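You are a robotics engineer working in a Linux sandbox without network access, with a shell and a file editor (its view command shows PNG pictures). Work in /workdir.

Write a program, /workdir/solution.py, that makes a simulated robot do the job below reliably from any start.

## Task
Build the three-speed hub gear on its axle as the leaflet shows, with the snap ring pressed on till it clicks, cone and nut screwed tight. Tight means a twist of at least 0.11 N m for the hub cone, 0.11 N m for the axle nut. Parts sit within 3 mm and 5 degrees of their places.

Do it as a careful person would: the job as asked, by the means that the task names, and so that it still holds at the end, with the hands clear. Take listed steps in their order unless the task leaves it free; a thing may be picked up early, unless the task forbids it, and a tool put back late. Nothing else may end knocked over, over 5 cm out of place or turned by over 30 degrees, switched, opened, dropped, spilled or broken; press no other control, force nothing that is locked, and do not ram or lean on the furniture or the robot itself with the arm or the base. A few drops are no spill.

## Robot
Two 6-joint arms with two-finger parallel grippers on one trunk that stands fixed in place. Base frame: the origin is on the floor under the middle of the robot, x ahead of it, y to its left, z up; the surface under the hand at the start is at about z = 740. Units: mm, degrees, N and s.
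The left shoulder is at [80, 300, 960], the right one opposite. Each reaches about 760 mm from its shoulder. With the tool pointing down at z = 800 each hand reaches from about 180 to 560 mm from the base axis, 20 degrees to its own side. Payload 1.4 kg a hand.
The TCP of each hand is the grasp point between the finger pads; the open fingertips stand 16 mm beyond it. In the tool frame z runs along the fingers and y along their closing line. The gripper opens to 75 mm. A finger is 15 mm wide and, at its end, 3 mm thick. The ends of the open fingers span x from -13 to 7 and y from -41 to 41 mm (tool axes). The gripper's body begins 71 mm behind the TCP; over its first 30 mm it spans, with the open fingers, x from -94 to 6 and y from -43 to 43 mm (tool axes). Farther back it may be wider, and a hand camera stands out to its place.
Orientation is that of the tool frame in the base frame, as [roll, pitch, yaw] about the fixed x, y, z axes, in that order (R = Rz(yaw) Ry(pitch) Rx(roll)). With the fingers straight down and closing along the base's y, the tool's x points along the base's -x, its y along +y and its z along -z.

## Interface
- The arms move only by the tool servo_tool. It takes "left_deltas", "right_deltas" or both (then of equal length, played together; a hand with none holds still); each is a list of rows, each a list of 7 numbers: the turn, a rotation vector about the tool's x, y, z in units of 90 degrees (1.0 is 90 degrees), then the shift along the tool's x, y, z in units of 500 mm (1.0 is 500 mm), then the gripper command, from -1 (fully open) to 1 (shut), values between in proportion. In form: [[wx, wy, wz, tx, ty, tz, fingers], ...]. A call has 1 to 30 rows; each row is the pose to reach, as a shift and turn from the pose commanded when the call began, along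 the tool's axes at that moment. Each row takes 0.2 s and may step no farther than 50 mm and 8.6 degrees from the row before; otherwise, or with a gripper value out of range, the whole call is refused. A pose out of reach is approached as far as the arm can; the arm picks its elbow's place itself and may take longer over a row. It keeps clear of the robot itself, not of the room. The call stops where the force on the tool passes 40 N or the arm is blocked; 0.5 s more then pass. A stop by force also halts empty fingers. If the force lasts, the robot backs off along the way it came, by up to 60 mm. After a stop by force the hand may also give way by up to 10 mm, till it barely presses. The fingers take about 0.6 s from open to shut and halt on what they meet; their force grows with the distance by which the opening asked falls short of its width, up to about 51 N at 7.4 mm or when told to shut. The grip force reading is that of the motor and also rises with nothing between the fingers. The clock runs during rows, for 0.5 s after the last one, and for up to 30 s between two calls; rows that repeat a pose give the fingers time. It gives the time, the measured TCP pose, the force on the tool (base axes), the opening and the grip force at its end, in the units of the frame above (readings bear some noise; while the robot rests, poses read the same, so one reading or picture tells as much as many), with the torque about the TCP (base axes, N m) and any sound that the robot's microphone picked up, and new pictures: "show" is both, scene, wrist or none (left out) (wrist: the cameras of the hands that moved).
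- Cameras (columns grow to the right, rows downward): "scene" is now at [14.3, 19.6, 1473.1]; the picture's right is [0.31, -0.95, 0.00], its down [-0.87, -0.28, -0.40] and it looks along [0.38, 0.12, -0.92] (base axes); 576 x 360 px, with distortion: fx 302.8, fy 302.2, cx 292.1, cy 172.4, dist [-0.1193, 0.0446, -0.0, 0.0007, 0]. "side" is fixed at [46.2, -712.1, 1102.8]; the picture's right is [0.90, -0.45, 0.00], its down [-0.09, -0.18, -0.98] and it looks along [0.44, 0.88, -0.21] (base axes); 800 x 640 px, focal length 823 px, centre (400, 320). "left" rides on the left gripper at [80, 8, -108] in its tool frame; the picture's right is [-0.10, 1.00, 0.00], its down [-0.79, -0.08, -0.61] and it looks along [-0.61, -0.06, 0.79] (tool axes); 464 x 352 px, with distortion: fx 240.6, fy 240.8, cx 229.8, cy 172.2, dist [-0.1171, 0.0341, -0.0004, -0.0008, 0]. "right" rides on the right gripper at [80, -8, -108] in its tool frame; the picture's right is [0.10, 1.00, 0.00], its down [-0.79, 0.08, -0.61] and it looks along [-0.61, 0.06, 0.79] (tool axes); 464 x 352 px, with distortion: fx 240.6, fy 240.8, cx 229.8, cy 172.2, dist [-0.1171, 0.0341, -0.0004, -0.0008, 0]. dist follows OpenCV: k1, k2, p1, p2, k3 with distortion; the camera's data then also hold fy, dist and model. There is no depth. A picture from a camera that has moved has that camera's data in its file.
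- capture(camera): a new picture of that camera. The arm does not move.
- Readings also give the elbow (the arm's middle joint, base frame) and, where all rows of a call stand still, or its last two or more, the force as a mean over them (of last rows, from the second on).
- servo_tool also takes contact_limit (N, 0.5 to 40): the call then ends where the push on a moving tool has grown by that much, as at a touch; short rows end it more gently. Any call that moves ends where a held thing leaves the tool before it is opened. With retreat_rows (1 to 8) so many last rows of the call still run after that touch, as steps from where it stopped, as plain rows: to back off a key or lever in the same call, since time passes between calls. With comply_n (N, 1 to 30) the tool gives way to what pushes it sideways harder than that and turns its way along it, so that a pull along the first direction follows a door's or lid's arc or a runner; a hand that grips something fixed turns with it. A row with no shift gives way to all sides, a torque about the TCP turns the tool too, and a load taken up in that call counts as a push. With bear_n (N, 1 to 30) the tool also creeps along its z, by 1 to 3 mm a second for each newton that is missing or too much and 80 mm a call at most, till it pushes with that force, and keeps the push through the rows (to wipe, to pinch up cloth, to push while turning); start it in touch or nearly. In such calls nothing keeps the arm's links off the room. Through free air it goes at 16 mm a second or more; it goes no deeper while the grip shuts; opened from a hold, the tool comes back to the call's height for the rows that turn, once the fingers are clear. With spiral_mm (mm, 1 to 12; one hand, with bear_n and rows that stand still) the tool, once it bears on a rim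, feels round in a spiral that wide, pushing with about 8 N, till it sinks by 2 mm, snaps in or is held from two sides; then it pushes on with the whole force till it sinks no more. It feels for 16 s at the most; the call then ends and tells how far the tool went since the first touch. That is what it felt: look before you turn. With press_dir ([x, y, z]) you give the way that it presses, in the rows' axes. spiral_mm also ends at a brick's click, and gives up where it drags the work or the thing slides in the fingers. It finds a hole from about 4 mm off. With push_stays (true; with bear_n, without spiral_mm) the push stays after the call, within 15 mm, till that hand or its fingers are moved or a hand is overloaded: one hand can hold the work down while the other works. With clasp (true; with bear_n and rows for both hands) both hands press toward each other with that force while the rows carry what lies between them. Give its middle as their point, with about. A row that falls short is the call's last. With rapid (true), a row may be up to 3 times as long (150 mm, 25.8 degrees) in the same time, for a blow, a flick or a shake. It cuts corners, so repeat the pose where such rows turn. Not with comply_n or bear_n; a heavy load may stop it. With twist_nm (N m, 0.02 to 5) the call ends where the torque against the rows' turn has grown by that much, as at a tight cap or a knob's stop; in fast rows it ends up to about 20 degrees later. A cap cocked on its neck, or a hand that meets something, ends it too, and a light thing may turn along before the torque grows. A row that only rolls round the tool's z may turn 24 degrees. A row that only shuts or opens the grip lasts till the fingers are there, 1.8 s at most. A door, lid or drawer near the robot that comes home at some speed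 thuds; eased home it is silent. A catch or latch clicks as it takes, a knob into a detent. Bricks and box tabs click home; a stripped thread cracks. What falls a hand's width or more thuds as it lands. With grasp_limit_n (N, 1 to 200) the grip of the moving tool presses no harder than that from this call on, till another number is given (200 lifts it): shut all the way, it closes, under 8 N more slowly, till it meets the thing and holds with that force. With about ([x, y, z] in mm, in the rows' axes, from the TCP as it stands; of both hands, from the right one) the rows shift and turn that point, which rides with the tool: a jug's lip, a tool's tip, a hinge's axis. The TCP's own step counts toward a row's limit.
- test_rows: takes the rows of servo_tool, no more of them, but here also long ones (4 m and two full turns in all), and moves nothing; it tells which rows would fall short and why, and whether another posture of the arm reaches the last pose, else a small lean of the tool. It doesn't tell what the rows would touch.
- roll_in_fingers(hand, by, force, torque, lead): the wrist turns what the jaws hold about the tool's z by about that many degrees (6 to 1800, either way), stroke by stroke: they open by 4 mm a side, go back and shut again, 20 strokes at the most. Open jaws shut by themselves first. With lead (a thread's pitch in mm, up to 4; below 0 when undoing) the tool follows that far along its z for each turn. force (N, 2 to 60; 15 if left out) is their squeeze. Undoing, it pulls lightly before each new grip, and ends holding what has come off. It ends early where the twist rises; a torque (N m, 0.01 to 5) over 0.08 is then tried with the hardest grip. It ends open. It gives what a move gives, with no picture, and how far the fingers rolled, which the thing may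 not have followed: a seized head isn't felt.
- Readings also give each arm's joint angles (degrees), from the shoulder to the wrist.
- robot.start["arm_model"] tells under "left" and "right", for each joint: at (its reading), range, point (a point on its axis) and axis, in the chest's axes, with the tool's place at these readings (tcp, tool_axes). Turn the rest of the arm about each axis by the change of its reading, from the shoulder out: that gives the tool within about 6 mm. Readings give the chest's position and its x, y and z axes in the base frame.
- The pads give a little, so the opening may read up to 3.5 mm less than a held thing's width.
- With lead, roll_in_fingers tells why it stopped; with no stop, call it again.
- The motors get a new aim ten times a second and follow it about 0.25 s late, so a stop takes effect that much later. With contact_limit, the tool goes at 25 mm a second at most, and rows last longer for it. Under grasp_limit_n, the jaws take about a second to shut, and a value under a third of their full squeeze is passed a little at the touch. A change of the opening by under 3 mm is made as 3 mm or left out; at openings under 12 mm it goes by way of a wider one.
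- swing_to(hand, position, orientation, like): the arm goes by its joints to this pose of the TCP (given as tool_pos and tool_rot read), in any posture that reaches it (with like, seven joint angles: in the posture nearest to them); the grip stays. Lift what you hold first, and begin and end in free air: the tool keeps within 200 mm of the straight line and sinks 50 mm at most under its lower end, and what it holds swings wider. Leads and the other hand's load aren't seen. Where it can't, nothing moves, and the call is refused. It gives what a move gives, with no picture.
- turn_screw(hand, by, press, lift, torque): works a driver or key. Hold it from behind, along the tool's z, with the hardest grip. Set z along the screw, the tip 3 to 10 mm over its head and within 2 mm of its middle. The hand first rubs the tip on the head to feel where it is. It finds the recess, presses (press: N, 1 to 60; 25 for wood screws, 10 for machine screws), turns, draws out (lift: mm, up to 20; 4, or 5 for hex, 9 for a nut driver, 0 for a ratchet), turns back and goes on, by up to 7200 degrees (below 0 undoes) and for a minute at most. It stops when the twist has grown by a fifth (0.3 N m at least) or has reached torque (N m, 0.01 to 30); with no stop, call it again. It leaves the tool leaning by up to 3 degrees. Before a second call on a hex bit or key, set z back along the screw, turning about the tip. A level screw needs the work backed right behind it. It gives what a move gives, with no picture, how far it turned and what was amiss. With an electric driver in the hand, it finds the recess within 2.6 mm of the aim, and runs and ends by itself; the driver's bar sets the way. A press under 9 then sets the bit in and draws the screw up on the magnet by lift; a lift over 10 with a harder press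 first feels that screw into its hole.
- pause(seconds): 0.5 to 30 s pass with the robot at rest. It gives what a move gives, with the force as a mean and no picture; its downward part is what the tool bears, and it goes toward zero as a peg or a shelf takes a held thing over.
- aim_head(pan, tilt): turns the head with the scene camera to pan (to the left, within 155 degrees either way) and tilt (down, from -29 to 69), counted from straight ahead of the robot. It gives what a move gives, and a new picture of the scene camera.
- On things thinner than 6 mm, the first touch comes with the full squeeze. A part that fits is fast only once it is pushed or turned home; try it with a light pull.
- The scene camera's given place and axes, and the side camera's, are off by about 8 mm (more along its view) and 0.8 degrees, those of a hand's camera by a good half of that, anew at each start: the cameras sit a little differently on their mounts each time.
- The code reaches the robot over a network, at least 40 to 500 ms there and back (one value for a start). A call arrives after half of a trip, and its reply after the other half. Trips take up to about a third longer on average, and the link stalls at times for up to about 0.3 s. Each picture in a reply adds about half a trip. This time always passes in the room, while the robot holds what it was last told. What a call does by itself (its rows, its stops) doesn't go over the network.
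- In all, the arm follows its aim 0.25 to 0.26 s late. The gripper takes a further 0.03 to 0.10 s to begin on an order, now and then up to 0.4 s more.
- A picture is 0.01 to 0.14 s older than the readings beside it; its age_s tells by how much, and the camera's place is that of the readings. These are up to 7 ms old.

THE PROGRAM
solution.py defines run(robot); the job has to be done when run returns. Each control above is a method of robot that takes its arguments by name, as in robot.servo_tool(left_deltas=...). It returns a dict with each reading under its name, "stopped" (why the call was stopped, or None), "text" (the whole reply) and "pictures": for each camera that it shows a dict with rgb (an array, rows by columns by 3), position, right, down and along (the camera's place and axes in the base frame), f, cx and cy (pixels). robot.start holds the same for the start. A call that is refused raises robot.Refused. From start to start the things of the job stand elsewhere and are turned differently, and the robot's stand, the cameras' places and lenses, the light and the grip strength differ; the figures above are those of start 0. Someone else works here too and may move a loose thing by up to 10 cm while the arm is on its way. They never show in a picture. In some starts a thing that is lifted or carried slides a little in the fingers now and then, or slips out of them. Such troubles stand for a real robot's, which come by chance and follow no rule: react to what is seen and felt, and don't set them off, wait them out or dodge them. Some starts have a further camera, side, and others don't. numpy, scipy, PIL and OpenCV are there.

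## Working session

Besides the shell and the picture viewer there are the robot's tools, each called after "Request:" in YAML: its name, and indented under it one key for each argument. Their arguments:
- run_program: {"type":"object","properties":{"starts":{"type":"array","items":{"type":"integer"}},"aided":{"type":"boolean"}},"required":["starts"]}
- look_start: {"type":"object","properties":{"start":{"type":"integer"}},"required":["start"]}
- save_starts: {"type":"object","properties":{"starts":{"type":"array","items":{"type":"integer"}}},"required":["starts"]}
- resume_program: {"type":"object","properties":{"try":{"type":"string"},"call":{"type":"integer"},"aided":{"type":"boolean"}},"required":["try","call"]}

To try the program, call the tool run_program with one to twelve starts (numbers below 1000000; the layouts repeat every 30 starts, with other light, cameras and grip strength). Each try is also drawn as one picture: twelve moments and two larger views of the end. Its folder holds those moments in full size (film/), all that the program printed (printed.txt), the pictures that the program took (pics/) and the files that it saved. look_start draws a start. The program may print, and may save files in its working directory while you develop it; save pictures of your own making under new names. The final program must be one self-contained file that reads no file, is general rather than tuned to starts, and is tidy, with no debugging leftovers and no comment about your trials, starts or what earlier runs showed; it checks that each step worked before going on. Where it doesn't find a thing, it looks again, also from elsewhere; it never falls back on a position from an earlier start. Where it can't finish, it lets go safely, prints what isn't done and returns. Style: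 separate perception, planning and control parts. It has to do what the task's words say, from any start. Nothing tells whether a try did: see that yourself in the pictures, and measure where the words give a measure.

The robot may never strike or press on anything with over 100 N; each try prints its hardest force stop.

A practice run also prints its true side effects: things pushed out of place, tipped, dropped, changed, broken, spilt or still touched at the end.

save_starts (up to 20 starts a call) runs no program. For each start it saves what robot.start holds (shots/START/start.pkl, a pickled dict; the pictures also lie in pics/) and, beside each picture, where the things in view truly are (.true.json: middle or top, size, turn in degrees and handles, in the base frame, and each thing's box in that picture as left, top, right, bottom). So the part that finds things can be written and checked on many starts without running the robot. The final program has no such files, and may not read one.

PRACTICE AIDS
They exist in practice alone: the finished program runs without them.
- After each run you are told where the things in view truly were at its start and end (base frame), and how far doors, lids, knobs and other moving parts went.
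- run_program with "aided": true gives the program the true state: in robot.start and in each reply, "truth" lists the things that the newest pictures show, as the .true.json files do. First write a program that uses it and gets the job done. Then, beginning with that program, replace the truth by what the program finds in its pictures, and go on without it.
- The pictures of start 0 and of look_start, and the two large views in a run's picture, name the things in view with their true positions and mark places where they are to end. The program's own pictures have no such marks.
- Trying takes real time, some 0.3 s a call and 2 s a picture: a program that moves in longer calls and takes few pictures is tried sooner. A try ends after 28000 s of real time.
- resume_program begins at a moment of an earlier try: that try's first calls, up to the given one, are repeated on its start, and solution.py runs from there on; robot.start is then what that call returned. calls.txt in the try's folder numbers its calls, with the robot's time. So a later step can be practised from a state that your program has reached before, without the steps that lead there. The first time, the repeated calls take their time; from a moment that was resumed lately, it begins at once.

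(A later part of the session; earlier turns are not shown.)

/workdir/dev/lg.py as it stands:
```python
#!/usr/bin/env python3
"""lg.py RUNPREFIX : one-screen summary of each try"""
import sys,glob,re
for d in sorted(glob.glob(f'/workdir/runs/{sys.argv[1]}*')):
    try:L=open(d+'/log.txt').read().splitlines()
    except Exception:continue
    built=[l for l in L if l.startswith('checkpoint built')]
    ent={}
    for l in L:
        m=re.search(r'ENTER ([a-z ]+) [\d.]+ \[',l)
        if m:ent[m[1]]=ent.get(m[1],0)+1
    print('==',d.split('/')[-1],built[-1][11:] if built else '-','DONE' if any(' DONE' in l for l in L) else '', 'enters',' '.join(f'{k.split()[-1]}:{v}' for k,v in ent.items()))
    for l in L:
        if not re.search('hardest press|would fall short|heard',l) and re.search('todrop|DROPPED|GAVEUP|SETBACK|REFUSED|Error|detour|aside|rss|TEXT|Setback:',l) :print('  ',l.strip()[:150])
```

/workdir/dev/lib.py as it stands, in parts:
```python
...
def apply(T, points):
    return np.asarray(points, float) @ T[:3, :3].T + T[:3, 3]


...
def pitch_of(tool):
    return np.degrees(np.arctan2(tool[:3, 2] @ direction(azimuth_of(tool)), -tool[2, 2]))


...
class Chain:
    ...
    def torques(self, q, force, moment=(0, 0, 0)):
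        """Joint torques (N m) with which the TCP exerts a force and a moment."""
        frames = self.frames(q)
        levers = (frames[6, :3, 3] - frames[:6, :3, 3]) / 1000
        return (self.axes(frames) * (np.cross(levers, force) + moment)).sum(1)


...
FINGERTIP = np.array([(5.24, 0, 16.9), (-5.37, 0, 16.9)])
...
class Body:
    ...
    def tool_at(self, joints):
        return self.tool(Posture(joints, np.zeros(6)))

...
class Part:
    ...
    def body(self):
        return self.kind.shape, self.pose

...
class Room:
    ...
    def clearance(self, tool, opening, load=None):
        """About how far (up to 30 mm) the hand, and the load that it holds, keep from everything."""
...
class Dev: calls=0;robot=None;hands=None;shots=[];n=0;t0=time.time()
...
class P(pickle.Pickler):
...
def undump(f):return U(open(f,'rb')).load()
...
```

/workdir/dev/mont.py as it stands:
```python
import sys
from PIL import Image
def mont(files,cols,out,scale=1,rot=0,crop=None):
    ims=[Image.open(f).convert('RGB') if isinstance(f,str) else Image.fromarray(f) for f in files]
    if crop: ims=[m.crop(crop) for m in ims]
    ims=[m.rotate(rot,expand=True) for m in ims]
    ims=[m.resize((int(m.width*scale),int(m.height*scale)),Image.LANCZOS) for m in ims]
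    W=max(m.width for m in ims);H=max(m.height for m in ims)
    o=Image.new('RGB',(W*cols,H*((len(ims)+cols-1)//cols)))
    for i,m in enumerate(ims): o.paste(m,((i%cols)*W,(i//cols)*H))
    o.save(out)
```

Request:
run_program:
  starts: [237,211,214,215,216,212,223,226,225,230]

```text
start 237: the program ran to its end; ended at 1764 s after 1228 calls; force stops 0; side effects: none; picture: runs/070_start237/film.png
truly, at the start (base frame, mm): planet cage middle [292.0, 432.0, 749.0], turned -11.0 degrees; pinion pin middle [319.0, 5.0, 764.0], turned -99.0 degrees; planet pinion middle [251.0, 295.0, 745.0], turned -128.0 degrees; pinion pin middle [313.0, -34.0, 764.0], turned -99.0 degrees; planet pinion middle [204.0, 142.0, 745.0], turned 57.0 degrees; pinion pin middle [307.0, -74.0, 764.0], turned -99.0 degrees; planet pinion middle [276.0, 185.0, 745.0], turned -122.0 degrees; cage plate middle [374.0, -19.0, 762.0], turned -59.0 degrees; sliding clutch middle [540.0, 109.0, 749.0], turned 98.0 degrees; gear ring middle [551.0, 262.0, 760.0], turned -106.0 degrees; clutch spring middle [431.0, 188.0, 749.0], turned -179.0 degrees; pawl middle [603.0, 4.0, 747.0], turned -99.0 degrees; pawl middle [522.0, 9.0, 747.0], turned 49.0 degrees; ball ring middle [347.0, 94.0, 750.0], turned 42.0 degrees; sprocket driver middle [485.0, 363.0, 754.0], turned 119.0 degrees; sprocket middle [380.0, -105.0, 762.0], turned -89.0 degrees
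truly, at the end (base frame, mm): planet cage middle [408.0, 80.0, 791.0], turned -117.0 degrees; pinion pin middle [407.0, 95.0, 804.0], turned -132.0 degrees; planet pinion middle [395.0, 71.0, 805.0], turned 176.0 degrees; pinion pin middle [422.0, 73.0, 804.0], turned 129.0 degrees; planet pinion middle [204.0, 142.0, 745.0], turned 57.0 degrees; pinion pin middle [395.0, 71.0, 804.0], turned 12.0 degrees; planet pinion middle [422.0, 73.0, 805.0], turned -66.0 degrees; cage plate middle [374.0, -19.0, 762.0], turned -59.0 degrees; sliding clutch middle [540.0, 109.0, 749.0], turned 98.0 degrees; gear ring middle [551.0, 262.0, 760.0], turned -106.0 degrees; clutch spring middle [431.0, 188.0, 749.0], turned -179.0 degrees; pawl middle [603.0, 4.0, 747.0], turned -99.0 degrees; pawl middle [522.0, 9.0, 747.0], turned 49.0 degrees; ball ring middle [347.0, 94.0, 750.0], turned 42.0 degrees; sprocket driver middle [485.0, 363.0, 754.0], turned 119.0 degrees; sprocket middle [380.0, -105.0, 762.0], turned -89.0 degrees
Stopped: the planet pinion could not be fitted.
Not fitted: planet pinion, cage plate, sliding clutch, gear ring, clutch spring, pawl, ball ring, sprocket driver, sprocket, snap ring, ball race, hub cone, axle nut.

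start 211: the program ran to its end; ended at 3041 s after 1697 calls; force stops 0; side effects: none; picture: runs/070_start211/film.png
truly, at the start (base frame, mm): planet cage middle [572.0, 182.0, 749.0], turned -8.0 degrees; pinion pin middle [519.0, -59.0, 764.0], turned -91.0 degrees; planet pinion middle [473.0, 349.0, 745.0], turned -81.0 degrees; pinion pin middle [518.0, -99.0, 764.0], turned -91.0 degrees; planet pinion middle [537.0, 116.0, 745.0], turned 142.0 degrees; pinion pin middle [517.0, -139.0, 764.0], turned -91.0 degrees; planet pinion middle [410.0, 172.0, 745.0], turned 109.0 degrees; cage plate middle [575.0, -75.0, 762.0], turned -51.0 degrees; sliding clutch middle [307.0, 317.0, 749.0], turned -84.0 degrees; gear ring middle [399.0, -34.0, 760.0], turned 84.0 degrees; clutch spring middle [445.0, 178.0, 749.0], turned 21.0 degrees; pawl middle [376.0, 57.0, 747.0], turned -54.0 degrees; pawl middle [303.0, -143.0, 747.0], turned 113.0 degrees; ball ring middle [578.0, 284.0, 750.0], turned 7.0 degrees; sprocket driver middle [596.0, 62.0, 754.0], turned 52.0 degrees; sprocket middle [594.0, -160.0, 762.0], turned -81.0 degrees
truly, at the end (base frame, mm): planet cage middle [458.0, 80.0, 791.0], turned -84.0 degrees; pinion pin middle [448.0, 93.0, 804.0], turned 176.0 degrees; planet pinion middle [452.0, 66.0, 805.0], turned -26.0 degrees; pinion pin middle [452.0, 66.0, 804.0], turned -63.0 degrees; planet pinion middle [448.0, 93.0, 805.0], turned 125.0 degrees; pinion pin middle [474.0, 82.0, 804.0], turned 81.0 degrees; planet pinion middle [473.0, 82.0, 805.0], turned -120.0 degrees; cage plate middle [458.0, 80.0, 812.0], turned -80.0 degrees; sliding clutch middle [458.0, 80.0, 824.0], turned -64.0 degrees; gear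 ring middle [457.0, 81.0, 808.0], turned -13.0 degrees; clutch spring middle [458.0, 80.0, 843.0], turned 5.0 degrees; pawl middle [461.0, 98.0, 829.0], turned 167.0 degrees; ball ring middle [458.0, 81.0, 832.0], turned -26.0 degrees; sprocket driver middle [458.0, 80.0, 846.0], turned 73.0 degrees; sprocket middle [458.0, 81.0, 849.0], turned -46.0 degrees; hub ball race middle [458.0, 80.0, 859.0], turned -65.0 degrees
The hub gear is built.

start 214: the program ran to its end; ended at 2849 s after 1674 calls; force stops 0; side effects: none; picture: runs/070_start214/film.png
truly, at the start (base frame, mm): planet cage middle [263.0, 334.0, 749.0], turned -109.0 degrees; pinion pin middle [340.0, -136.0, 764.0], turned -92.0 degrees; planet pinion middle [286.0, -84.0, 745.0], turned -31.0 degrees; pinion pin middle [339.0, -176.0, 764.0], turned -92.0 degrees; planet pinion middle [236.0, 92.0, 745.0], turned 133.0 degrees; pinion pin middle [338.0, -216.0, 764.0], turned -92.0 degrees; planet pinion middle [316.0, 269.0, 745.0], turned -37.0 degrees; cage plate middle [397.0, -152.0, 762.0], turned -52.0 degrees; sliding clutch middle [405.0, 125.0, 749.0], turned 28.0 degrees; gear ring middle [259.0, 187.0, 760.0], turned 139.0 degrees; clutch spring middle [606.0, 21.0, 749.0], turned 138.0 degrees; pawl middle [538.0, -265.0, 747.0], turned -127.0 degrees; pawl middle [232.0, -89.0, 747.0], turned -75.0 degrees; ball ring middle [546.0, 391.0, 750.0], turned -89.0 degrees; sprocket driver middle [464.0, 71.0, 754.0], turned 112.0 degrees; sprocket middle [414.0, -237.0, 762.0], turned -82.0 degrees
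truly, at the end (base frame, mm): planet cage middle [408.0, 30.0, 791.0], turned 33.0 degrees; pinion pin middle [400.0, 16.0, 804.0], turned -64.0 degrees; planet pinion middle [423.0, 30.0, 805.0], turned -116.0 degrees; pinion pin middle [400.0, 43.0, 804.0], turned -83.0 degrees; planet pinion middle [400.0, 43.0, 805.0], turned -6.0 degrees; pinion pin middle [424.0, 30.0, 804.0], turned 161.0 degrees; planet pinion middle [400.0, 16.0, 805.0], turned -42.0 degrees; cage plate middle [408.0, 30.0, 812.0], turned 27.0 degrees; sliding clutch middle [408.0, 30.0, 824.0], turned 15.0 degrees; gear ring middle [407.0, 30.0, 808.0], turned -157.0 degrees; pawl middle [401.0, 46.0, 829.0], turned -156.0 degrees; ball ring middle [407.0, 29.0, 832.0], turned -138.0 degrees; sprocket driver middle [408.0, 29.0, 846.0], turned 174.0 degrees; sprocket middle [408.0, 29.0, 849.0], turned -63.0 degrees; hub ball race middle [408.0, 29.0, 859.0], turned -51.0 degrees; snap ring middle [408.0, 29.0, 854.0], turned -52.0 degrees
The hub gear is built.

start 215: the program ran to its end; ended at 3008 s after 1704 calls; force stops 0; side effects: none; picture: runs/070_start215/film.png
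truly, at the start (base frame, mm): planet cage middle [480.0, 249.0, 749.0], turned 31.0 degrees; pinion pin middle [463.0, -105.0, 764.0], turned -91.0 degrees; planet pinion middle [306.0, 267.0, 745.0], turned 30.0 degrees; pinion pin middle [462.0, -145.0, 764.0], turned -91.0 degrees; planet pinion middle [575.0, 312.0, 745.0], turned 115.0 degrees; pinion pin middle [461.0, -185.0, 764.0], turned -91.0 degrees; planet pinion middle [625.0, 331.0, 745.0], turned 138.0 degrees; cage plate middle [520.0, -122.0, 762.0], turned -51.0 degrees; sliding clutch middle [384.0, -52.0, 749.0], turned 173.0 degrees; gear ring middle [454.0, 114.0, 760.0], turned -36.0 degrees; clutch spring middle [391.0, -97.0, 749.0], turned -20.0 degrees; pawl middle [605.0, -48.0, 747.0], turned -37.0 degrees; pawl middle [696.0, -207.0, 747.0], turned 92.0 degrees; ball ring middle [606.0, 216.0, 750.0], turned 131.0 degrees; sprocket driver middle [369.0, 89.0, 754.0], turned 82.0 degrees; sprocket middle [538.0, -207.0, 762.0], turned -81.0 degrees
truly, at the end (base frame, mm): planet cage middle [508.0, -20.0, 791.0], turned -116.0 degrees; planet pinion middle [495.0, -29.0, 805.0], turned -6.0 degrees; planet pinion middle [522.0, -26.0, 805.0], turned -87.0 degrees; pinion pin middle [506.0, -4.0, 804.0], turned 161.0 degrees; planet pinion middle [506.0, -4.0, 805.0], turned 27.0 degrees; cage plate middle [508.0, -20.0, 812.0], turned 9.0 degrees; sliding clutch middle [508.0, -20.0, 824.0], turned 174.0 degrees; gear ring middle [508.0, -20.0, 808.0], turned 157.0 degrees; clutch spring middle [508.0, -20.0, 843.0], turned -18.0 degrees; ball ring middle [507.0, -20.0, 832.0], turned 107.0 degrees; sprocket driver middle [508.0, -20.0, 846.0], turned 81.0 degrees; sprocket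 middle [507.0, -19.0, 849.0], turned -41.0 degrees; hub ball race middle [507.0, -20.0, 859.0], turned -60.0 degrees; snap ring middle [508.0, -20.0, 854.0], turned -60.0 degrees; hub cone middle [508.0, -20.0, 869.0], turned -13.0 degrees; axle nut middle [508.0, -20.0, 880.0], turned -97.0 degrees
The hub gear is built.

start 216: the program ran to its end; ended at 3064 s after 2247 calls; force stops 0; side effects: none; picture: runs/070_start216/film.png
truly, at the start (base frame, mm): planet cage middle [683.0, 88.0, 749.0], turned -172.0 degrees; pinion pin middle [451.0, -70.0, 764.0], turned -94.0 degrees; planet pinion middle [456.0, 74.0, 745.0], turned 14.0 degrees; pinion pin middle [449.0, -110.0, 764.0], turned -94.0 degrees; planet pinion middle [569.0, 125.0, 745.0], turned -54.0 degrees; pinion pin middle [446.0, -150.0, 764.0], turned -94.0 degrees; planet pinion middle [542.0, 181.0, 745.0], turned 137.0 degrees; cage plate middle [507.0, -89.0, 762.0], turned -54.0 degrees; sliding clutch middle [620.0, 93.0, 749.0], turned -128.0 degrees; gear ring middle [664.0, -39.0, 760.0], turned -9.0 degrees; clutch spring middle [630.0, -222.0, 749.0], turned -59.0 degrees; pawl middle [341.0, -162.0, 747.0], turned 148.0 degrees; pawl middle [313.0, -228.0, 747.0], turned -96.0 degrees; ball ring middle [542.0, 275.0, 750.0], turned 133.0 degrees; sprocket driver middle [349.0, -36.0, 754.0], turned 69.0 degrees; sprocket middle [522.0, -174.0, 762.0], turned -84.0 degrees
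truly, at the end (base frame, mm): planet cage middle [508.0, 30.0, 791.0], turned -158.0 degrees; pinion pin middle [493.0, 33.0, 804.0], turned -54.0 degrees; planet pinion middle [493.0, 33.0, 805.0], turned 29.0 degrees; pinion pin middle [519.0, 42.0, 804.0], turned -164.0 degrees; planet pinion middle [518.0, 42.0, 805.0], turned -156.0 degrees; pinion pin middle [514.0, 15.0, 804.0], turned 67.0 degrees; planet pinion middle [514.0, 16.0, 805.0], turned -87.0 degrees; cage plate middle [509.0, 30.0, 812.0], turned -44.0 degrees; sliding clutch middle [508.0, 30.0, 824.0], turned -140.0 degrees; gear ring middle [508.0, 30.0, 808.0], turned 125.0 degrees; clutch spring middle [508.0, 30.0, 843.0], turned -32.0 degrees; pawl middle [494.0, 21.0, 829.0], turned 125.0 degrees; pawl middle [522.0, 40.0, 829.0], turned 125.0 degrees; ball ring middle [508.0, 31.0, 832.0], turned 100.0 degrees; sprocket driver middle [508.0, 31.0, 846.0], turned 88.0 degrees; sprocket middle [507.0, 31.0, 849.0], turned -34.0 degrees
Stopped: the hub cone could not be fitted.
Not fitted: hub cone, axle nut.

start 212: the program ran to its end; ended at 2895 s after 1825 calls; force stops 0; side effects: none; picture: runs/070_start212/film.png
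truly, at the start (base frame, mm): planet cage middle [395.0, 32.0, 749.0], turned -176.0 degrees; pinion pin middle [373.0, -157.0, 764.0], turned -98.0 degrees; planet pinion middle [292.0, -167.0, 745.0], turned 90.0 degrees; pinion pin middle [368.0, -197.0, 764.0], turned -98.0 degrees; planet pinion middle [585.0, 96.0, 745.0], turned 103.0 degrees; pinion pin middle [362.0, -237.0, 764.0], turned -98.0 degrees; planet pinion middle [334.0, 294.0, 745.0], turned 16.0 degrees; cage plate middle [428.0, -181.0, 762.0], turned -58.0 degrees; sliding clutch middle [422.0, 237.0, 749.0], turned 72.0 degrees; gear ring middle [291.0, -40.0, 760.0], turned -23.0 degrees; clutch spring middle [553.0, -96.0, 749.0], turned -45.0 degrees; pawl middle [510.0, -65.0, 747.0], turned 67.0 degrees; pawl middle [276.0, -253.0, 747.0], turned 149.0 degrees; ball ring middle [404.0, 162.0, 750.0], turned -35.0 degrees; sprocket driver middle [309.0, 71.0, 754.0], turned -140.0 degrees; sprocket middle [436.0, -267.0, 762.0], turned -88.0 degrees
truly, at the end (base frame, mm): planet cage middle [408.0, -70.0, 791.0], turned 47.0 degrees; pinion pin middle [396.0, -59.0, 804.0], turned -174.0 degrees; planet pinion middle [423.0, -64.0, 805.0], turned -10.0 degrees; pinion pin middle [423.0, -64.0, 804.0], turned 81.0 degrees; planet pinion middle [405.0, -85.0, 805.0], turned -143.0 degrees; pinion pin middle [405.0, -85.0, 804.0], turned 46.0 degrees; planet pinion middle [396.0, -59.0, 805.0], turned -2.0 degrees; cage plate middle [408.0, -70.0, 812.0], turned -67.0 degrees; sliding clutch middle [408.0, -70.0, 824.0], turned 34.0 degrees; gear ring middle [408.0, -69.0, 808.0], turned -32.0 degrees; clutch spring middle [408.0, -70.0, 843.0], turned -41.0 degrees; pawl middle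 [417.0, -55.0, 829.0], turned -32.0 degrees; pawl middle [398.0, -84.0, 829.0], turned -34.0 degrees; ball ring middle [407.0, -70.0, 832.0], turned -61.0 degrees; sprocket driver middle [408.0, -70.0, 846.0], turned -165.0 degrees; sprocket middle [408.0, -69.0, 849.0], turned -46.0 degrees
The hub gear is built.

start 223: the program ran to its end; ended at 2784 s after 1658 calls; force stops 0; side effects: none; picture: runs/070_start223/film.png
truly, at the start (base frame, mm): planet cage middle [458.0, 233.0, 749.0], turned 137.0 degrees; pinion pin middle [322.0, -115.0, 764.0], turned -94.0 degrees; planet pinion middle [332.0, -40.0, 745.0], turned 56.0 degrees; pinion pin middle [319.0, -155.0, 764.0], turned -94.0 degrees; planet pinion middle [252.0, -60.0, 745.0], turned -45.0 degrees; pinion pin middle [317.0, -195.0, 764.0], turned -94.0 degrees; planet pinion middle [553.0, 177.0, 745.0], turned -117.0 degrees; cage plate middle [378.0, -134.0, 762.0], turned -54.0 degrees; sliding clutch middle [512.0, 337.0, 749.0], turned -36.0 degrees; gear ring middle [581.0, -110.0, 760.0], turned 66.0 degrees; clutch spring middle [495.0, -394.0, 749.0], turned 147.0 degrees; pawl middle [462.0, -54.0, 747.0], turned 96.0 degrees; pawl middle [411.0, -425.0, 747.0], turned -22.0 degrees; ball ring middle [564.0, 98.0, 750.0], turned 162.0 degrees; sprocket driver middle [349.0, 61.0, 754.0], turned 53.0 degrees; sprocket middle [392.0, -220.0, 762.0], turned -84.0 degrees
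truly, at the end (base frame, mm): planet cage middle [408.0, -20.0, 791.0], turned 84.0 degrees; pinion pin middle [392.0, -18.0, 804.0], turned -43.0 degrees; planet pinion middle [418.0, -8.0, 805.0], turned -12.0 degrees; pinion pin middle [418.0, -8.0, 804.0], turned -137.0 degrees; planet pinion middle [414.0, -35.0, 805.0], turned 158.0 degrees; pinion pin middle [414.0, -35.0, 804.0], turned 93.0 degrees; planet pinion middle [393.0, -18.0, 805.0], turned -127.0 degrees; cage plate middle [408.0, -21.0, 812.0], turned -43.0 degrees; sliding clutch middle [408.0, -20.0, 824.0], turned -64.0 degrees; gear ring middle [408.0, -21.0, 808.0], turned -154.0 degrees; clutch spring middle [408.0, -20.0, 843.0], turned -149.0 degrees; pawl middle [415.0, -36.0, 829.0], turned -154.0 degrees; pawl middle [400.0, -6.0, 829.0], turned 26.0 degrees; ball ring middle [408.0, -21.0, 832.0], turned 145.0 degrees; sprocket driver middle [408.0, -20.0, 846.0], turned 45.0 degrees; sprocket middle [407.0, -19.0, 849.0], turned -72.0 degrees
The hub gear is built.

start 226: the program ran to its end; ended at 2824 s after 1562 calls; force stops 0; side effects: none; picture: runs/070_start226/film.png
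truly, at the start (base frame, mm): planet cage middle [358.0, 176.0, 749.0], turned 74.0 degrees; pinion pin middle [374.0, -184.0, 764.0], turned -82.0 degrees; planet pinion middle [534.0, 34.0, 745.0], turned -90.0 degrees; pinion pin middle [379.0, -224.0, 764.0], turned -82.0 degrees; planet pinion middle [373.0, 306.0, 745.0], turned -15.0 degrees; pinion pin middle [385.0, -263.0, 764.0], turned -82.0 degrees; planet pinion middle [521.0, 325.0, 745.0], turned 135.0 degrees; cage plate middle [433.0, -191.0, 762.0], turned -42.0 degrees; sliding clutch middle [495.0, 61.0, 749.0], turned 96.0 degrees; gear ring middle [570.0, -39.0, 760.0], turned -125.0 degrees; clutch spring middle [538.0, 108.0, 749.0], turned -107.0 degrees; pawl middle [335.0, 29.0, 747.0], turned 16.0 degrees; pawl middle [387.0, -53.0, 747.0], turned -156.0 degrees; ball ring middle [309.0, -84.0, 750.0], turned 57.0 degrees; sprocket driver middle [569.0, 190.0, 754.0], turned -114.0 degrees; sprocket middle [464.0, -272.0, 762.0], turned -72.0 degrees
truly, at the end (base frame, mm): planet cage middle [458.0, -20.0, 791.0], turned 52.0 degrees; pinion pin middle [445.0, -10.0, 804.0], turned -52.0 degrees; planet pinion middle [457.0, -35.0, 805.0], turned 20.0 degrees; pinion pin middle [457.0, -36.0, 804.0], turned -15.0 degrees; planet pinion middle [445.0, -11.0, 805.0], turned -69.0 degrees; pinion pin middle [472.0, -13.0, 804.0], turned 105.0 degrees; planet pinion middle [472.0, -13.0, 805.0], turned -21.0 degrees; cage plate middle [458.0, -20.0, 812.0], turned -61.0 degrees; sliding clutch middle [458.0, -20.0, 824.0], turned 63.0 degrees; gear ring middle [457.0, -20.0, 808.0], turned 155.0 degrees; clutch spring middle [458.0, -20.0, 843.0], turned -128.0 degrees; pawl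 middle [450.0, -35.0, 829.0], turned 154.0 degrees; pawl middle [465.0, -4.0, 829.0], turned 155.0 degrees; ball ring middle [457.0, -21.0, 832.0], turned 89.0 degrees; sprocket driver middle [457.0, -20.0, 846.0], turned -145.0 degrees; sprocket middle [457.0, -20.0, 849.0], turned -28.0 degrees
The hub gear is built.

start 225: the program ran to its end; ended at 2137 s after 1514 calls; force stops 0; side effects: none; picture: runs/070_start225/film.png
truly, at the start (base frame, mm): planet cage middle [608.0, -2.0, 749.0], turned 56.0 degrees; pinion pin middle [365.0, -24.0, 764.0], turned -79.0 degrees; planet pinion middle [376.0, 264.0, 745.0], turned 0.0 degrees; pinion pin middle [372.0, -64.0, 764.0], turned -79.0 degrees; planet pinion middle [594.0, 71.0, 745.0], turned 150.0 degrees; pinion pin middle [380.0, -103.0, 764.0], turned -79.0 degrees; planet pinion middle [346.0, 378.0, 745.0], turned 94.0 degrees; cage plate middle [424.0, -29.0, 762.0], turned -39.0 degrees; sliding clutch middle [427.0, 155.0, 749.0], turned -146.0 degrees; gear ring middle [336.0, 166.0, 760.0], turned -27.0 degrees; clutch spring middle [413.0, 96.0, 749.0], turned -9.0 degrees; pawl middle [634.0, -103.0, 747.0], turned 119.0 degrees; pawl middle [677.0, -172.0, 747.0], turned 41.0 degrees; ball ring middle [538.0, 379.0, 750.0], turned -76.0 degrees; sprocket driver middle [533.0, 193.0, 754.0], turned -55.0 degrees; sprocket middle [459.0, -108.0, 762.0], turned -69.0 degrees
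truly, at the end (base frame, mm): planet cage middle [509.0, 80.0, 791.0], turned -70.0 degrees; pinion pin middle [523.0, 85.0, 804.0], turned 172.0 degrees; planet pinion middle [506.0, 65.0, 805.0], turned 100.0 degrees; pinion pin middle [497.0, 90.0, 804.0], turned -77.0 degrees; planet pinion middle [679.0, 84.0, 745.0], turned 163.0 degrees; pinion pin middle [506.0, 64.0, 804.0], turned 28.0 degrees; planet pinion middle [497.0, 90.0, 805.0], turned 37.0 degrees; cage plate middle [424.0, -29.0, 762.0], turned -39.0 degrees; sliding clutch middle [427.0, 155.0, 749.0], turned -146.0 degrees; gear ring middle [336.0, 166.0, 760.0], turned -27.0 degrees; clutch spring middle [413.0, 96.0, 749.0], turned -9.0 degrees; pawl middle [634.0, -103.0, 747.0], turned 119.0 degrees; pawl middle [677.0, -172.0, 747.0], turned 41.0 degrees; ball ring middle [538.0, 379.0, 750.0], turned -76.0 degrees; sprocket driver middle [533.0, 193.0, 754.0], turned -55.0 degrees; sprocket middle [459.0, -108.0, 762.0], turned -69.0 degrees
Stopped: the planet pinion could not be fitted.
Not fitted: planet pinion, cage plate, sliding clutch, gear ring, clutch spring, pawl, ball ring, sprocket driver, sprocket, snap ring, ball race, hub cone, axle nut.

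start 230: the program ran to its end; ended at 3626 s after 1965 calls; force stops 0; side effects: none; picture: runs/070_start230/film.png
truly, at the start (base frame, mm): planet cage middle [297.0, 371.0, 749.0], turned 173.0 degrees; pinion pin middle [384.0, 4.0, 764.0], turned -100.0 degrees; planet pinion middle [543.0, 427.0, 745.0], turned 68.0 degrees; pinion pin middle [377.0, -36.0, 764.0], turned -100.0 degrees; planet pinion middle [635.0, 456.0, 745.0], turned -2.0 degrees; pinion pin middle [370.0, -75.0, 764.0], turned -100.0 degrees; planet pinion middle [372.0, 372.0, 745.0], turned -164.0 degrees; cage plate middle [438.0, -21.0, 762.0], turned -60.0 degrees; sliding clutch middle [407.0, 449.0, 749.0], turned -148.0 degrees; gear ring middle [524.0, 184.0, 760.0], turned -70.0 degrees; clutch spring middle [369.0, 115.0, 749.0], turned 122.0 degrees; pawl middle [536.0, 54.0, 747.0], turned 102.0 degrees; pawl middle [465.0, 235.0, 747.0], turned 176.0 degrees; ball ring middle [426.0, 302.0, 750.0], turned -156.0 degrees; sprocket driver middle [708.0, 476.0, 754.0], turned 95.0 degrees; sprocket middle [443.0, -107.0, 762.0], turned -90.0 degrees
truly, at the end (base frame, mm): planet cage middle [458.0, 130.0, 791.0], turned 70.0 degrees; pinion pin middle [443.0, 135.0, 804.0], turned -73.0 degrees; planet pinion middle [461.0, 115.0, 805.0], turned 152.0 degrees; pinion pin middle [470.0, 141.0, 804.0], turned 161.0 degrees; planet pinion middle [443.0, 135.0, 805.0], turned -56.0 degrees; pinion pin middle [461.0, 115.0, 804.0], turned 69.0 degrees; planet pinion middle [469.0, 141.0, 805.0], turned 45.0 degrees; cage plate middle [458.0, 130.0, 812.0], turned -44.0 degrees; sliding clutch middle [458.0, 130.0, 824.0], turned 157.0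 degrees; gear ring middle [458.0, 130.0, 808.0], turned 176.0 degrees; clutch spring middle [458.0, 130.0, 843.0], turned 122.0 degrees; pawl middle [458.0, 147.0, 829.0], turned -4.0 degrees; pawl middle [456.0, 112.0, 829.0], turned 178.0 degrees; ball ring middle [458.0, 130.0, 832.0], turned -175.0 degrees; sprocket driver middle [458.0, 129.0, 846.0], turned 34.0 degrees; sprocket middle [458.0, 130.0, 849.0], turned -85.0 degrees
The hub gear is built.
```

```bash
cd /workdir; for r in 237 216 225; do echo == $r; grep -n -E "detour|SETBACK|way |stock|SHORT|REFUSED" runs/070_start$r/log.txt | cut -c1-170 | awk 'NR>13' | tail -32; done; python dev/lg.py 070 | cut -c1-200 | head -70
```

```text
== 237
15:   c122 way planet cage left 47.0 -66.1 -1.5
42:   c183 way pinion pin left 44.0 -21.3 -2.5
63:   c236 way pinion pin left 44.0 -17.0 -2.5
84:   c297 way pinion pin left 44.0 -13.2 -2.5
108:   c364 way planet pinion right 36.0 29.8 0.4
129:   c419 way planet pinion right 36.0 23.8 0.4
152:   c482 detour planet pinion left -36.0 61.0 [370.6 169.9 758.3] 88.9 30.8
165:   c511 SETBACK the fingers do not get round the planet pinion
168:   c512 SETBACK there is no way to take the planet pinion
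170:   c595 stock planet pinion 0.2 [194.2 137.8 745. ] 0.0 0.0
172:   c595 detour planet pinion left -36.0 60.9 [370.6 169.9 758.3] 88.9 30.8
185:   c624 SETBACK the fingers do not get round the planet pinion
188:   c707 SETBACK there is no way to take the planet pinion
190:   c787 stock planet pinion 0.1 [194.  137.8 745. ] 0.0 0.0
192:   c787 detour planet pinion left -36.0 60.9 [370.6 169.9 758.3] 88.9 30.8
205:   c816 SETBACK the fingers do not get round the planet pinion
208:   c817 SETBACK there is no way to take the planet pinion
210:   c900 stock planet pinion 0.1 [193.5 137.3 745. ] 0.0 0.0
212:   c900 detour planet pinion left -36.0 61.1 [370.6 169.9 758.3] 88.9 30.8
225:   c927 SETBACK the fingers do not get round the planet pinion
228:   c928 SETBACK there is no way to take the planet pinion
230:   c1011 stock planet pinion 0.1 [263.3 546.  745. ] 0.0 0.0
232:   c1011 detour planet pinion left 38.0 -39.2 [445.  248.9 758. ] 0.0 30.8
235:   c1021 SETBACK the planet pinion is not where it was
237:   c1104 stock planet pinion 0.1 [263.3 546.  745. ] 0.0 0.0
239:   c1104 detour planet pinion left 10.0 -38.6 [450.8 248.2 759.1] 0.0 30.8
242:   c1114 SETBACK the planet pinion is not where it was
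244:   c1197 stock planet pinion 0.0 [193.8 137.4 745. ] 0.0 0.0
246:   c1197 detour planet pinion left -36.0 61.0 [370.6 169.9 758.3] 88.9 30.8
259:   c1224 SETBACK the fingers do not get round the planet pinion
262:   c1225 SETBACK there is no way to take the planet pinion
== 216
282:   c826 way clutch spring right 31.0 3.5 -0.9
306:   c885 way pawl left 41.0 -26.6 4.5
330:   c946 way pawl left 41.0 36.0 1.1
358:   c1020 way ball ring left 28.0 1.9 -1.8
376:   c1069 way sprocket driver left 28.0 0.7 -1.9
403:   c1129 way sprocket right 30.0 -29.4 6.2
430:   c1190 way snap ring right 30.0 6.5 1.7
457:   c1252 way ball race right 30.0 5.0 1.7
482:   c1311 SETBACK there is no way to take the hub cone
484:   c1395 stock hub cone 0.3 [557.1   9.4 746.8] 0.0 0.0
486:   c1395 SETBACK there is no way to take the hub cone
488:   c1475 stock hub cone 0.2 [558.6   8.8 746.9] 0.0 0.0
490:   c1475 SETBACK there is no way to take the hub cone
492:   c1555 stock hub cone 0.1 [558.    9.3 746.9] 0.0 0.0
494:   c1555 SETBACK there is no way to take the hub cone
496:   c1635 stock hub cone 0.1 [557.7   9.3 746.8] 0.0 0.0
498:   c1635 SETBACK there is no way to take the hub cone
501:   c1715 SETBACK the hub cone was not found
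503:   c1795 stock hub cone 0.1 [ 573.  -432.3  746.9] 0.0 0.0
505:   c1795 detour hub cone right 20.0 38.7 [394.3  50.2 761.7] 0.0 40.8
508:   c1805 SETBACK the hub cone is not where it was
510:   c1888 stock hub cone 0.1 [ 573.  -432.3  746.9] 0.0 0.0
512:   c1888 detour hub cone right 20.0 38.7 [394.3  50.2 761.7] 0.0 40.8
515:   c1898 SETBACK the hub cone is not where it was
517:   c1981 stock hub cone 0.0 [ 573.  -432.3  746.9] 0.0 0.0
519:   c1981 detour hub cone right 20.0 38.7 [394.3  50.2 761.7] 0.0 40.8
522:   c1991 SETBACK the hub cone is not where it was
524:   c2074 stock hub cone 0.0 [ 573.7 -434.1  746.9] 0.0 0.0
526:   c2074 detour hub cone right 20.0 38.8 [394.3  50.2 761.7] 0.0 40.8
529:   c2084 SETBACK the hub cone is not where it was
532:   c2167 SETBACK the hub cone was not found
535:   c2247 SETBACK the hub cone was not found
== 225
15:   c150 way planet cage right 47.0 44.5 0.0
42:   c211 way pinion pin left 44.0 -1.0 0.9
64:   c271 way pinion pin left 44.0 1.7 0.9
89:   c335 way pinion pin left 44.0 4.0 0.9
116:   c403 way planet pinion left 36.0 -48.7 2.4
119:   c415 SETBACK the planet pinion is not where it was
121:   c498 stock planet pinion 0.2 [680.9  77.5 745. ] 0.0 0.0
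123:   c498 way planet pinion left 36.0 -5.6 -1.6
142:   c550 way planet pinion left 36.0 -3.3 -1.6
175:   c630 SETBACK there is no way to take the planet pinion
177:   c714 stock planet pinion 0.2 [681.2  78.1 745. ] 0.0 0.0
179:   c714 SETBACK there is no way to take the planet pinion
181:   c794 stock planet pinion 0.1 [681.4  78.2 745. ] 0.0 0.0
183:   c794 SETBACK there is no way to take the planet pinion
185:   c874 stock planet pinion 0.0 [681.   77.8 745. ] 0.0 0.0
187:   c874 SETBACK there is no way to take the planet pinion
189:   c954 stock planet pinion 0.0 [680.7  78.2 745. ] 0.0 0.0
191:   c954 SETBACK there is no way to take the planet pinion
194:   c1034 SETBACK the planet pinion was not found
197:   c1114 SETBACK the planet pinion was not found
200:   c1194 SETBACK the planet pinion was not found
203:   c1274 SETBACK the planet pinion was not found
206:   c1354 SETBACK the planet pinion was not found
209:   c1434 SETBACK the planet pinion was not found
212:   c1514 SETBACK the planet pinion was not found
== 070_start211 built20 call 1693 t 2133 DONE enters cage:2 pin:3 pinion:3 plate:2 clutch:1 ring:2 spring:1 pawl:2 ring:1 driver:2 sprocket:1 ring:1 race:1 cone:1 nut:1
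   c461 SETBACK the planet pinion is not where it was
   c1444 SETBACK the right arm stopped: stopped in row 16 (right hand): the held thing left the tool; the commanded pose is now the measured one
   c1697 rss 428 cpu 231.3
== 070_start212 built20 call 1821 t 2022 DONE enters cage:2 pin:15 pinion:3 plate:2 clutch:1 ring:2 spring:1 pawl:2 ring:1 driver:2 sprocket:1 ring:1 race:1 cone:1 nut:1
   c411 SETBACK the left hand is held up
   c497 SETBACK the left hand is held up
   c499 aside 45.6 [-0.7  0.  -0.7]
   c1025 detour pawl right -10.0 -34.8 [395.2  52.8 764.6] 89.9 27
   c1431 SETBACK the left arm stopped: stopped in row 5 (left hand): the held thing left the tool; the commanded pose is now the measured one
   c1825 rss 410 cpu 228.2
== 070_start214 built20 call 1670 t 2074 DONE enters cage:2 pin:3 pinion:3 plate:2 clutch:1 ring:2 spring:1 pawl:5 ring:1 driver:2 sprocket:1 ring:1 race:1 cone:1 nut:1
   c138 detour planet cage left 20.0 73.4 [311.5  26.5 767.7] -30.2 63.2
   c206 SETBACK the fingers do not get round the planet cage
   c1422 SETBACK the axle nut is not where it was
   c1674 rss 398 cpu 221.3
== 070_start215 built20 call 1700 t 2189 DONE enters cage:2 pin:3 pinion:3 plate:2 clutch:1 ring:2 spring:1 pawl:2 ring:1 driver:2 sprocket:1 ring:1 race:1 cone:1 nut:1
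   c173 SETBACK the left arm stopped: stopped in row 7 (left hand): the held thing left the tool; the commanded pose is now the measured one
   c904 detour pawl right 42.0 16.7 [362.1  -9.7 763.1] 0.0 27
   c995 detour pawl right 30.0 22.7 [364.5  -7.3 764.3] 0.0 27
   c1007 SETBACK the right arm does not reach
   c1008 detour pawl right 38.0 36.3 [362.9  -8.9 763.6] 0.0 27
   c1704 rss 431 cpu 236.9
== 070_start216 built18 call 1311 t 1539  enters cage:3 pin:4 pinion:3 plate:2 clutch:2 ring:2 spring:1 pawl:2 ring:1 driver:2 sprocket:1 ring:1 race:2
   c150 detour axle nut left 45.0 9.0 [443.5 167.  758.2] 0.0 33
   c1311 SETBACK there is no way to take the hub cone
   c1395 SETBACK there is no way to take the hub cone
   c1475 SETBACK there is no way to take the hub cone
   c1555 SETBACK there is no way to take the hub cone
   c1635 SETBACK there is no way to take the hub cone
   c1715 SETBACK the hub cone was not found
   c1795 detour hub cone right 20.0 38.7 [394.3  50.2 761.7] 0.0 40.8
   c1805 SETBACK the hub cone is not where it was
   c1888 detour hub cone right 20.0 38.7 [394.3  50.2 761.7] 0.0 40.8
   c1898 SETBACK the hub cone is not where it was
   c1981 detour hub cone right 20.0 38.7 [394.3  50.2 761.7] 0.0 40.8
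   c1991 SETBACK the hub cone is not where it was
   c2074 detour hub cone right 20.0 38.8 [394.3  50.2 761.7] 0.0 40.8
   c2084 SETBACK the hub cone is not where it was
   c2167 SETBACK the hub cone was not found
   c2247 SETBACK the hub cone was not found
   c2247 rss 425 cpu 289.7
== 070_start223 built20 call 1654 t 1980 DONE enters cage:2 pin:5 pinion:4 plate:2 clutch:1 ring:2 spring:1 pawl:2 ring:1 driver:2 sprocket:1 ring:1 race:1 cone:1 nut:1
   c546 SETBACK the fingers missed the planet pinion
   c557 SETBACK the planet pinion is not where it was
   c1658 rss 396 cpu 211.3
== 070_start225 built6 call 630 t 817  enters cage:2 pin:3 pinion:3
   c415 SETBACK the planet pinion is not where it was
   c630 SETBACK there is no way to take the planet pinion
   c714 SETBACK there is no way to take the planet pinion
   c794 SETBACK there is no way to take the planet pinion
   c874 SETBACK there is no way to take the planet pinion
   c954 SETBACK there is no way to take the planet pinion
   c1034 SETBACK the planet pinion was not found
   c1114 SETBACK the planet pinion was not found
   c1194 SETBACK the planet pinion was not found
   c1274 SETBACK the planet pinion was not found
   c1354 SETBACK the planet pinion was not found
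   c1434 SETBACK the planet pinion was not found
   c1514 SETBACK the planet pinion was not found
   c1514 rss 443 cpu 188.7
== 070_start226 built20 call 1558 t 1961 DONE enters cage:2 pin:5 pinion:3 plate:2 clutch:1 ring:2 spring:1 pawl:2 ring:1 driver:2 sprocket:1 ring:1 race:1 cone:1 nut:1
   c877 detour pawl left 20.0 -96.2 [338.3  -2.1 764.7] 0.0 27
   c1562 rss 410 cpu 210.7
== 070_start230 built20 call 1961 t 2833 DONE enters cage:2 pin:3 pinion:3 plate:2 clutch:1 ring:2 spring:1 pawl:2 ring:1 driver:2 sprocket:18 ring:1 race:1 cone:1 nut:1
   c1012 SETBACK the sprocket driver is not where it was
   c1334 SETBACK the sprocket does not go in
   TEXT 1347 left hand out of reach, approached as far as the arm can: row 10 (row 10: the arm would meet the other arm; short by 3.0 mm and 5.0 degrees)
   c1348 SETBACK the left arm stopped: out of reach
   c1350 aside 34.4 [-0.6 -0.  -0.8]
```

```bash
cd /workdir; sed -n 152,168p runs/070_start237/log.txt | cut -c1-150; awk '$1>=484 && $1<=512' runs/070_start237/moves.txt | awk '{printf "%s %s | aim",$1,$4; for(i=5;i<=10;i++)printf " %.1f",$i; printf " | err"; for(i=0;i<6;i++)printf " %.1f",$(23+i)-$(5+i); print ""}'; head -30 runs/070_start216/log.txt | cut -c1-130; sed -n 116,124p runs/070_start225/log.txt | cut -c1-150;  head -14 runs/070_start225/log.txt | cut -c1-130
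```

```text
   c482 detour planet pinion left -36.0 61.0 [370.6 169.9 758.3] 88.9 30.8
[46 c494] locate planet pinion 0.65 [-200.8   68.9   -2. ] tilt [0. 0.] yaw -0.0 0.15
   c494 closing in [-2.9  1.4 46.8]
[47 c498] locate planet pinion 0.64 [-201.6   69.    -3.1] tilt [0.1 0.1] yaw -0.0 0.15
   c498 closing in [ 2.  -1.2 16.2]
[48 c501] locate planet pinion 0.61 [-201.7   69.1   -3.7] tilt [0.2 0.3] yaw 0.0 0.15
   c501 closing in [0.  0.4 3.6]
[49 c504] locate planet pinion 0.64 [-202.    69.2   -5.6] tilt [0.3 0.5] yaw -0.0 0.15
   c504 closing in [-0.3 -0.3  5.4]
[50 c507] locate planet pinion 0.66 [-201.8   69.4   -6.9] tilt [0.4 0.7] yaw 0.1 0.15
   c507 closing in [-2.  -0.5  6.7]
[51 c510] locate planet pinion 0.61 [-202.1   69.    -7. ] tilt [0.5 0.9] yaw 0.1 0.15
   c510 closing in [-1.  -0.7  6.5]
   c511 SETBACK the fingers do not get round the planet pinion
checkpoint setback511 call 511 t 722
checkpoint recovered512 call 512 t 723
   c512 SETBACK there is no way to take the planet pinion
484 17 | aim -19.9 15.8 74.0 90.3 0.0 0.1 | err -0.2 0.1 -0.2 0.2 -0.1 -0.3
487 16 | aim -1.0 37.2 103.7 68.5 20.8 -34.5 | err 0.2 0.1 -0.0 0.0 0.0 0.4
489 3 | aim -4.6 37.2 103.7 68.5 20.8 -34.5 | err -0.1 0.2 -0.0 0.2 -0.1 -0.3
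492 7 | aim -25.1 37.2 103.7 68.5 20.8 -34.5 | err -0.1 0.3 -0.0 0.3 -0.1 -0.5
495 2 | aim -25.0 37.8 103.1 68.5 20.8 -34.4 | err 0.1 0.3 -0.2 0.3 -0.1 -0.1
496 4 | aim -25.0 43.0 103.1 63.3 20.8 -34.4 | err -0.1 0.3 -0.3 0.1 -0.1 -0.1
499 7 | aim -25.1 46.1 103.0 60.3 20.8 -34.5 | err -0.1 -0.0 -0.4 1.1 -0.0 -0.1
502 7 | aim -25.1 46.2 103.0 60.2 20.8 -34.5 | err -0.1 -0.1 -0.4 1.2 0.2 -0.2
505 7 | aim -25.1 46.5 103.0 59.9 20.8 -34.5 | err -0.2 -0.1 -0.5 1.7 0.4 -0.2
508 7 | aim -25.0 46.8 102.9 59.7 20.8 -34.5 | err 0.2 -0.4 -0.4 1.7 0.6 -0.2
511 7 | aim -25.1 46.8 103.0 59.6 20.9 -34.6 | err 0.2 -0.1 -0.5 1.8 1.0 -0.1
512 11 | aim -25.0 33.4 102.9 73.1 20.8 -34.5 | err 0.1 0.2 -0.1 0.1 0.3 -0.1
   c150 stock ball ring 0.6 [539.4 284.9 750. ] 0.0 0.0
   c150 stock planet cage 0.6 [683.   99.2 749. ] 0.0 0.0
   c150 stock clutch spring 0.6 [ 635.4 -213.3  748.6] 0.0 0.0
   c150 stock hub cone 0.5 [557.4   9.5 746.8] 0.0 0.0
   c150 stock planet pinion 0.5 [540.9 190.2 745. ] 0.0 0.0
   c150 stock axle nut 0.5 [550.3  83.6 744.3] 0.0 45.0
   c150 stock planet pinion 0.5 [568.2 134.8 745. ] 0.0 0.0
   c150 stock planet pinion 0.5 [455.9  81.8 745. ] 0.0 0.0
   c150 stock sprocket driver 0.5 [351.4 -31.5 753. ] 0.0 0.0
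   c150 stock sliding clutch 0.4 [619.5 103.5 749.5] 0.0 45.0
   c150 stock pawl 0.3 [ 319.1 -224.6  747. ] 0.0 90.0
   c150 stock gear ring 0.3 [666.3 -27.5 760. ] 0.0 0.0
   c150 stock pawl 0.3 [ 345.8 -157.1  747. ] 0.0 157.5
checkpoint survey call 150 t 458
   c150 detour axle nut left 45.0 9.0 [443.5 167.  758.2] 0.0 33
[1 c160] locate axle nut 0.85 [41.4 45.1 -0.6] tilt [-0. -0.] yaw 42.1 0.0
   c160 closing in [-1.2  1.9 45.4]
[2 c165] locate axle nut 0.83 [42.2 44.8 -1.7] tilt [-0.  -0.1] yaw 41.2 0.0
   c165 closing in [-0.3  0.4 16.4]
[3 c168] locate axle nut 0.75 [42.4 44.4 -1.7] tilt [-0.1 -0.1] yaw 40.5 0.0
   c168 closing in [0.8 0.1 1.3]
[4 c171] locate axle nut 0.72 [42.1 44.5 -1.3] tilt [-0.1 -0.3] yaw 41.1 0.0
   c171 closing in [ 2.7 -0.8  1.1]
[5 c174] locate axle nut 0.69 [42.3 44.5 -1.6] tilt [ 0.  -0.4] yaw 40.8 0.0
   c174 closing in [1.  0.2 1.4]
   c175 gripped 16.1 17 17
   c181 down 4.0 [ 1.4 -1.   1.6]
   c182 down 3.0 [ 1.8 -1.   1.7]
   c183 down 2.0 [ 1.4 -0.9  1.1]
   c184 down 1.0 [ 2.1 -1.1  1.7]
   c403 way planet pinion left 36.0 -48.7 2.4
   c415 nearby 0.3 0.3 119.8 0.0
[32 c415] locate planet pinion 0.31 [ 85.3 -11.2   0.2] tilt [-0.  0.] yaw 0.0 0.0
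   c415 SETBACK the planet pinion is not where it was
checkpoint setback415 call 415 t 660
   c498 stock planet pinion 0.2 [680.9  77.5 745. ] 0.0 0.0
checkpoint recovered498 call 498 t 710
   c498 way planet pinion left 36.0 -5.6 -1.6
[33 c508] locate planet pinion 0.7 [-128.5  188.     0.8] tilt [-0.  0.] yaw 0.0 0.15
   c150 stock planet cage 0.6 [606.9  -7.6 749. ] 0.0 0.0
   c150 stock clutch spring 0.6 [413.6  94.4 748.6] 0.0 0.0
   c150 stock sprocket driver 0.5 [536.5 189.7 753. ] 0.0 0.0
   c150 stock planet pinion 0.5 [594.4  64.9 745. ] 0.0 0.0
   c150 stock sliding clutch 0.5 [428.9 154.1 749.5] 0.0 22.5
   c150 stock gear ring 0.5 [338.5 166.9 760. ] 0.0 0.0
   c150 stock ball ring 0.4 [545.8 377.5 750. ] 0.0 0.0
   c150 stock hub cone 0.4 [676.5 348.9 746.8] 0.0 0.0
   c150 stock planet pinion 0.4 [379.9 263.8 745. ] 0.0 0.0
   c150 stock planet pinion 0.4 [352.8 379.6 745. ] 0.0 0.0
   c150 stock pawl 0.3 [ 632.9 -109.8  747. ] 0.0 135.0
   c150 stock axle nut 0.3 [691.2 129.  744.3] 0.0 22.5
   c150 stock pawl 0.2 [ 674.2 -180.6  747. ] 0.0 45.0
checkpoint survey call 150 t 363
```

```bash
cd /workdir/dev; rm -f ../pics/a.png; cat sn.py | head -20; ./py sn.py 070_start237 46 48 51; cat > t37.py <<'E'
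from dv import *
_,h=undump('../runs/070_start237/cp_setback511.pkl');Dev.hands=h;a=h.arms[0];P=h.planner
M=np.loadtxt('../runs/070_start237/moves.txt')
for r in M[(M[:,0]>=492)&(M[:,0]<=511)]:
    aim,trim,q=r[4:10],r[10:16],r[22:28]
    A=a.body.tool_at(aim-trim);B=a.body.tool_at(q)
    print(int(r[0]),apply(B,FINGERTIP[1]).round(1),(apply(B,FINGERTIP[1])-apply(A,FINGERTIP[1])).round(1),round(pitch_of(A),1),round(pitch_of(B),1),'root',apply(B,np.array([(-92,39,-48),(-92,-39,-48)]))[:,2].round(1),'ped',round(P.own_body.clearance(B,30),1),'cam',apply(B,(96.8,0,-93.7)).round())
print([ (round(a.chain.torques(aim,f)[3],3)) for f in np.eye(3)])
E
./py t37.py; grep -E "^(49[6-9]|50[0-9]) " ../runs/070_start237/calls.txt | cut -c1-150
```

```text
# show notes: sn.py rundir n n n ... [s=scale] [w=size] [c=cols] [raw]
from dv import *
o=dict(s='3',w='400',c='4');A=[a for a in sys.argv[2:] if a.isdigit()];o.update(a.split('=') for a in sys.argv[2:] if '=' in a)
ims=[];d=sys.argv[1] if '/' in sys.argv[1] else '../runs/'+sys.argv[1]
for n in map(int,A):
    tag,kind,pose,views,bodies=undump(f'{d}/n{n:03d}.pkl');c=apply(pose,UP*kind.height/2)
    for v in views[-2:] if 'last' not in sys.argv else views[-1:]:
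        near=[b for b in bodies if norm((b[1][:3,3]-c)[:2])<45]
        m=draw(v,[] if 'raw' in sys.argv else [(kind.shape,pose)]+near,float(o['s']),c,(int(o['w']),)*2);
        if 'nov' in sys.argv and getattr(v,'novelty',None) is not None:
            ims.append(m);v.rgb=np.uint8(np.dstack([v.novelty]*3)*200);m=draw(v,[(kind.shape,pose)],float(o['s']),c,(int(o['w']),)*2)
        cv2.putText(m,str(n),(3,14),0,.5,(255,255,0));ims.append(m)
mont(ims,int(o['c']),'../pics/a.png')
492 [192.8 138.2 786.2] [-1.8  0.6 -0.3] -36.0 -36.4 root [787.5 786.5] ped 30.0 cam [177. 133. 936.]
495 [196.3 138.2 784.4] [-0.3  0.9 -0.2] -36.0 -36.3 root [785.7 785.1] ped 30.0 cam [180. 134. 934.]
496 [197.1 136.7 754.7] [ 0.5 -0.6 -0.8] -36.0 -36.0 root [756.5 756.3] ped 5.3 cam [180. 133. 904.]
499 [195.1 137.4 741.1] [-0.6 -0.   2.7] -36.0 -36.5 root [742.1 741.5] ped 3.7 cam [179. 133. 891.]
502 [194.8 136.7 741.1] [-0.9 -0.7  3.3] -36.0 -36.6 root [741.7 741.2] ped 3.4 cam [179. 132. 891.]
505 [193.2 136.4 740.9] [-2.2 -1.2  5. ] -36.0 -37.0 root [740.9 740.2] ped 2.3 cam [179. 132. 891.]
508 [194.5 136.8 740.6] [-1. -1.  6.] -36.0 -37.0 root [740.4 740.1] ped 2.2 cam [180. 133. 890.]
511 [193.8 135.5 740.6] [-1.4 -2.   6.1] -36.0 -37.4 root [739.5 739.4] ped 1.5 cam [180. 132. 890.]
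[np.float64(-0.158), np.float64(0.074), np.float64(0.14)]
496 746.3 s servo_tool
497 747.4 s pause
498 747.5 s capture
499 749.6 s servo_tool
500 750.6 s pause
501 750.8 s capture
502 752.9 s servo_tool
503 754.0 s pause
504 754.1 s capture
505 756.2 s servo_tool
506 757.3 s pause
507 757.4 s capture
508 759.6 s servo_tool
509 760.7 s pause
```

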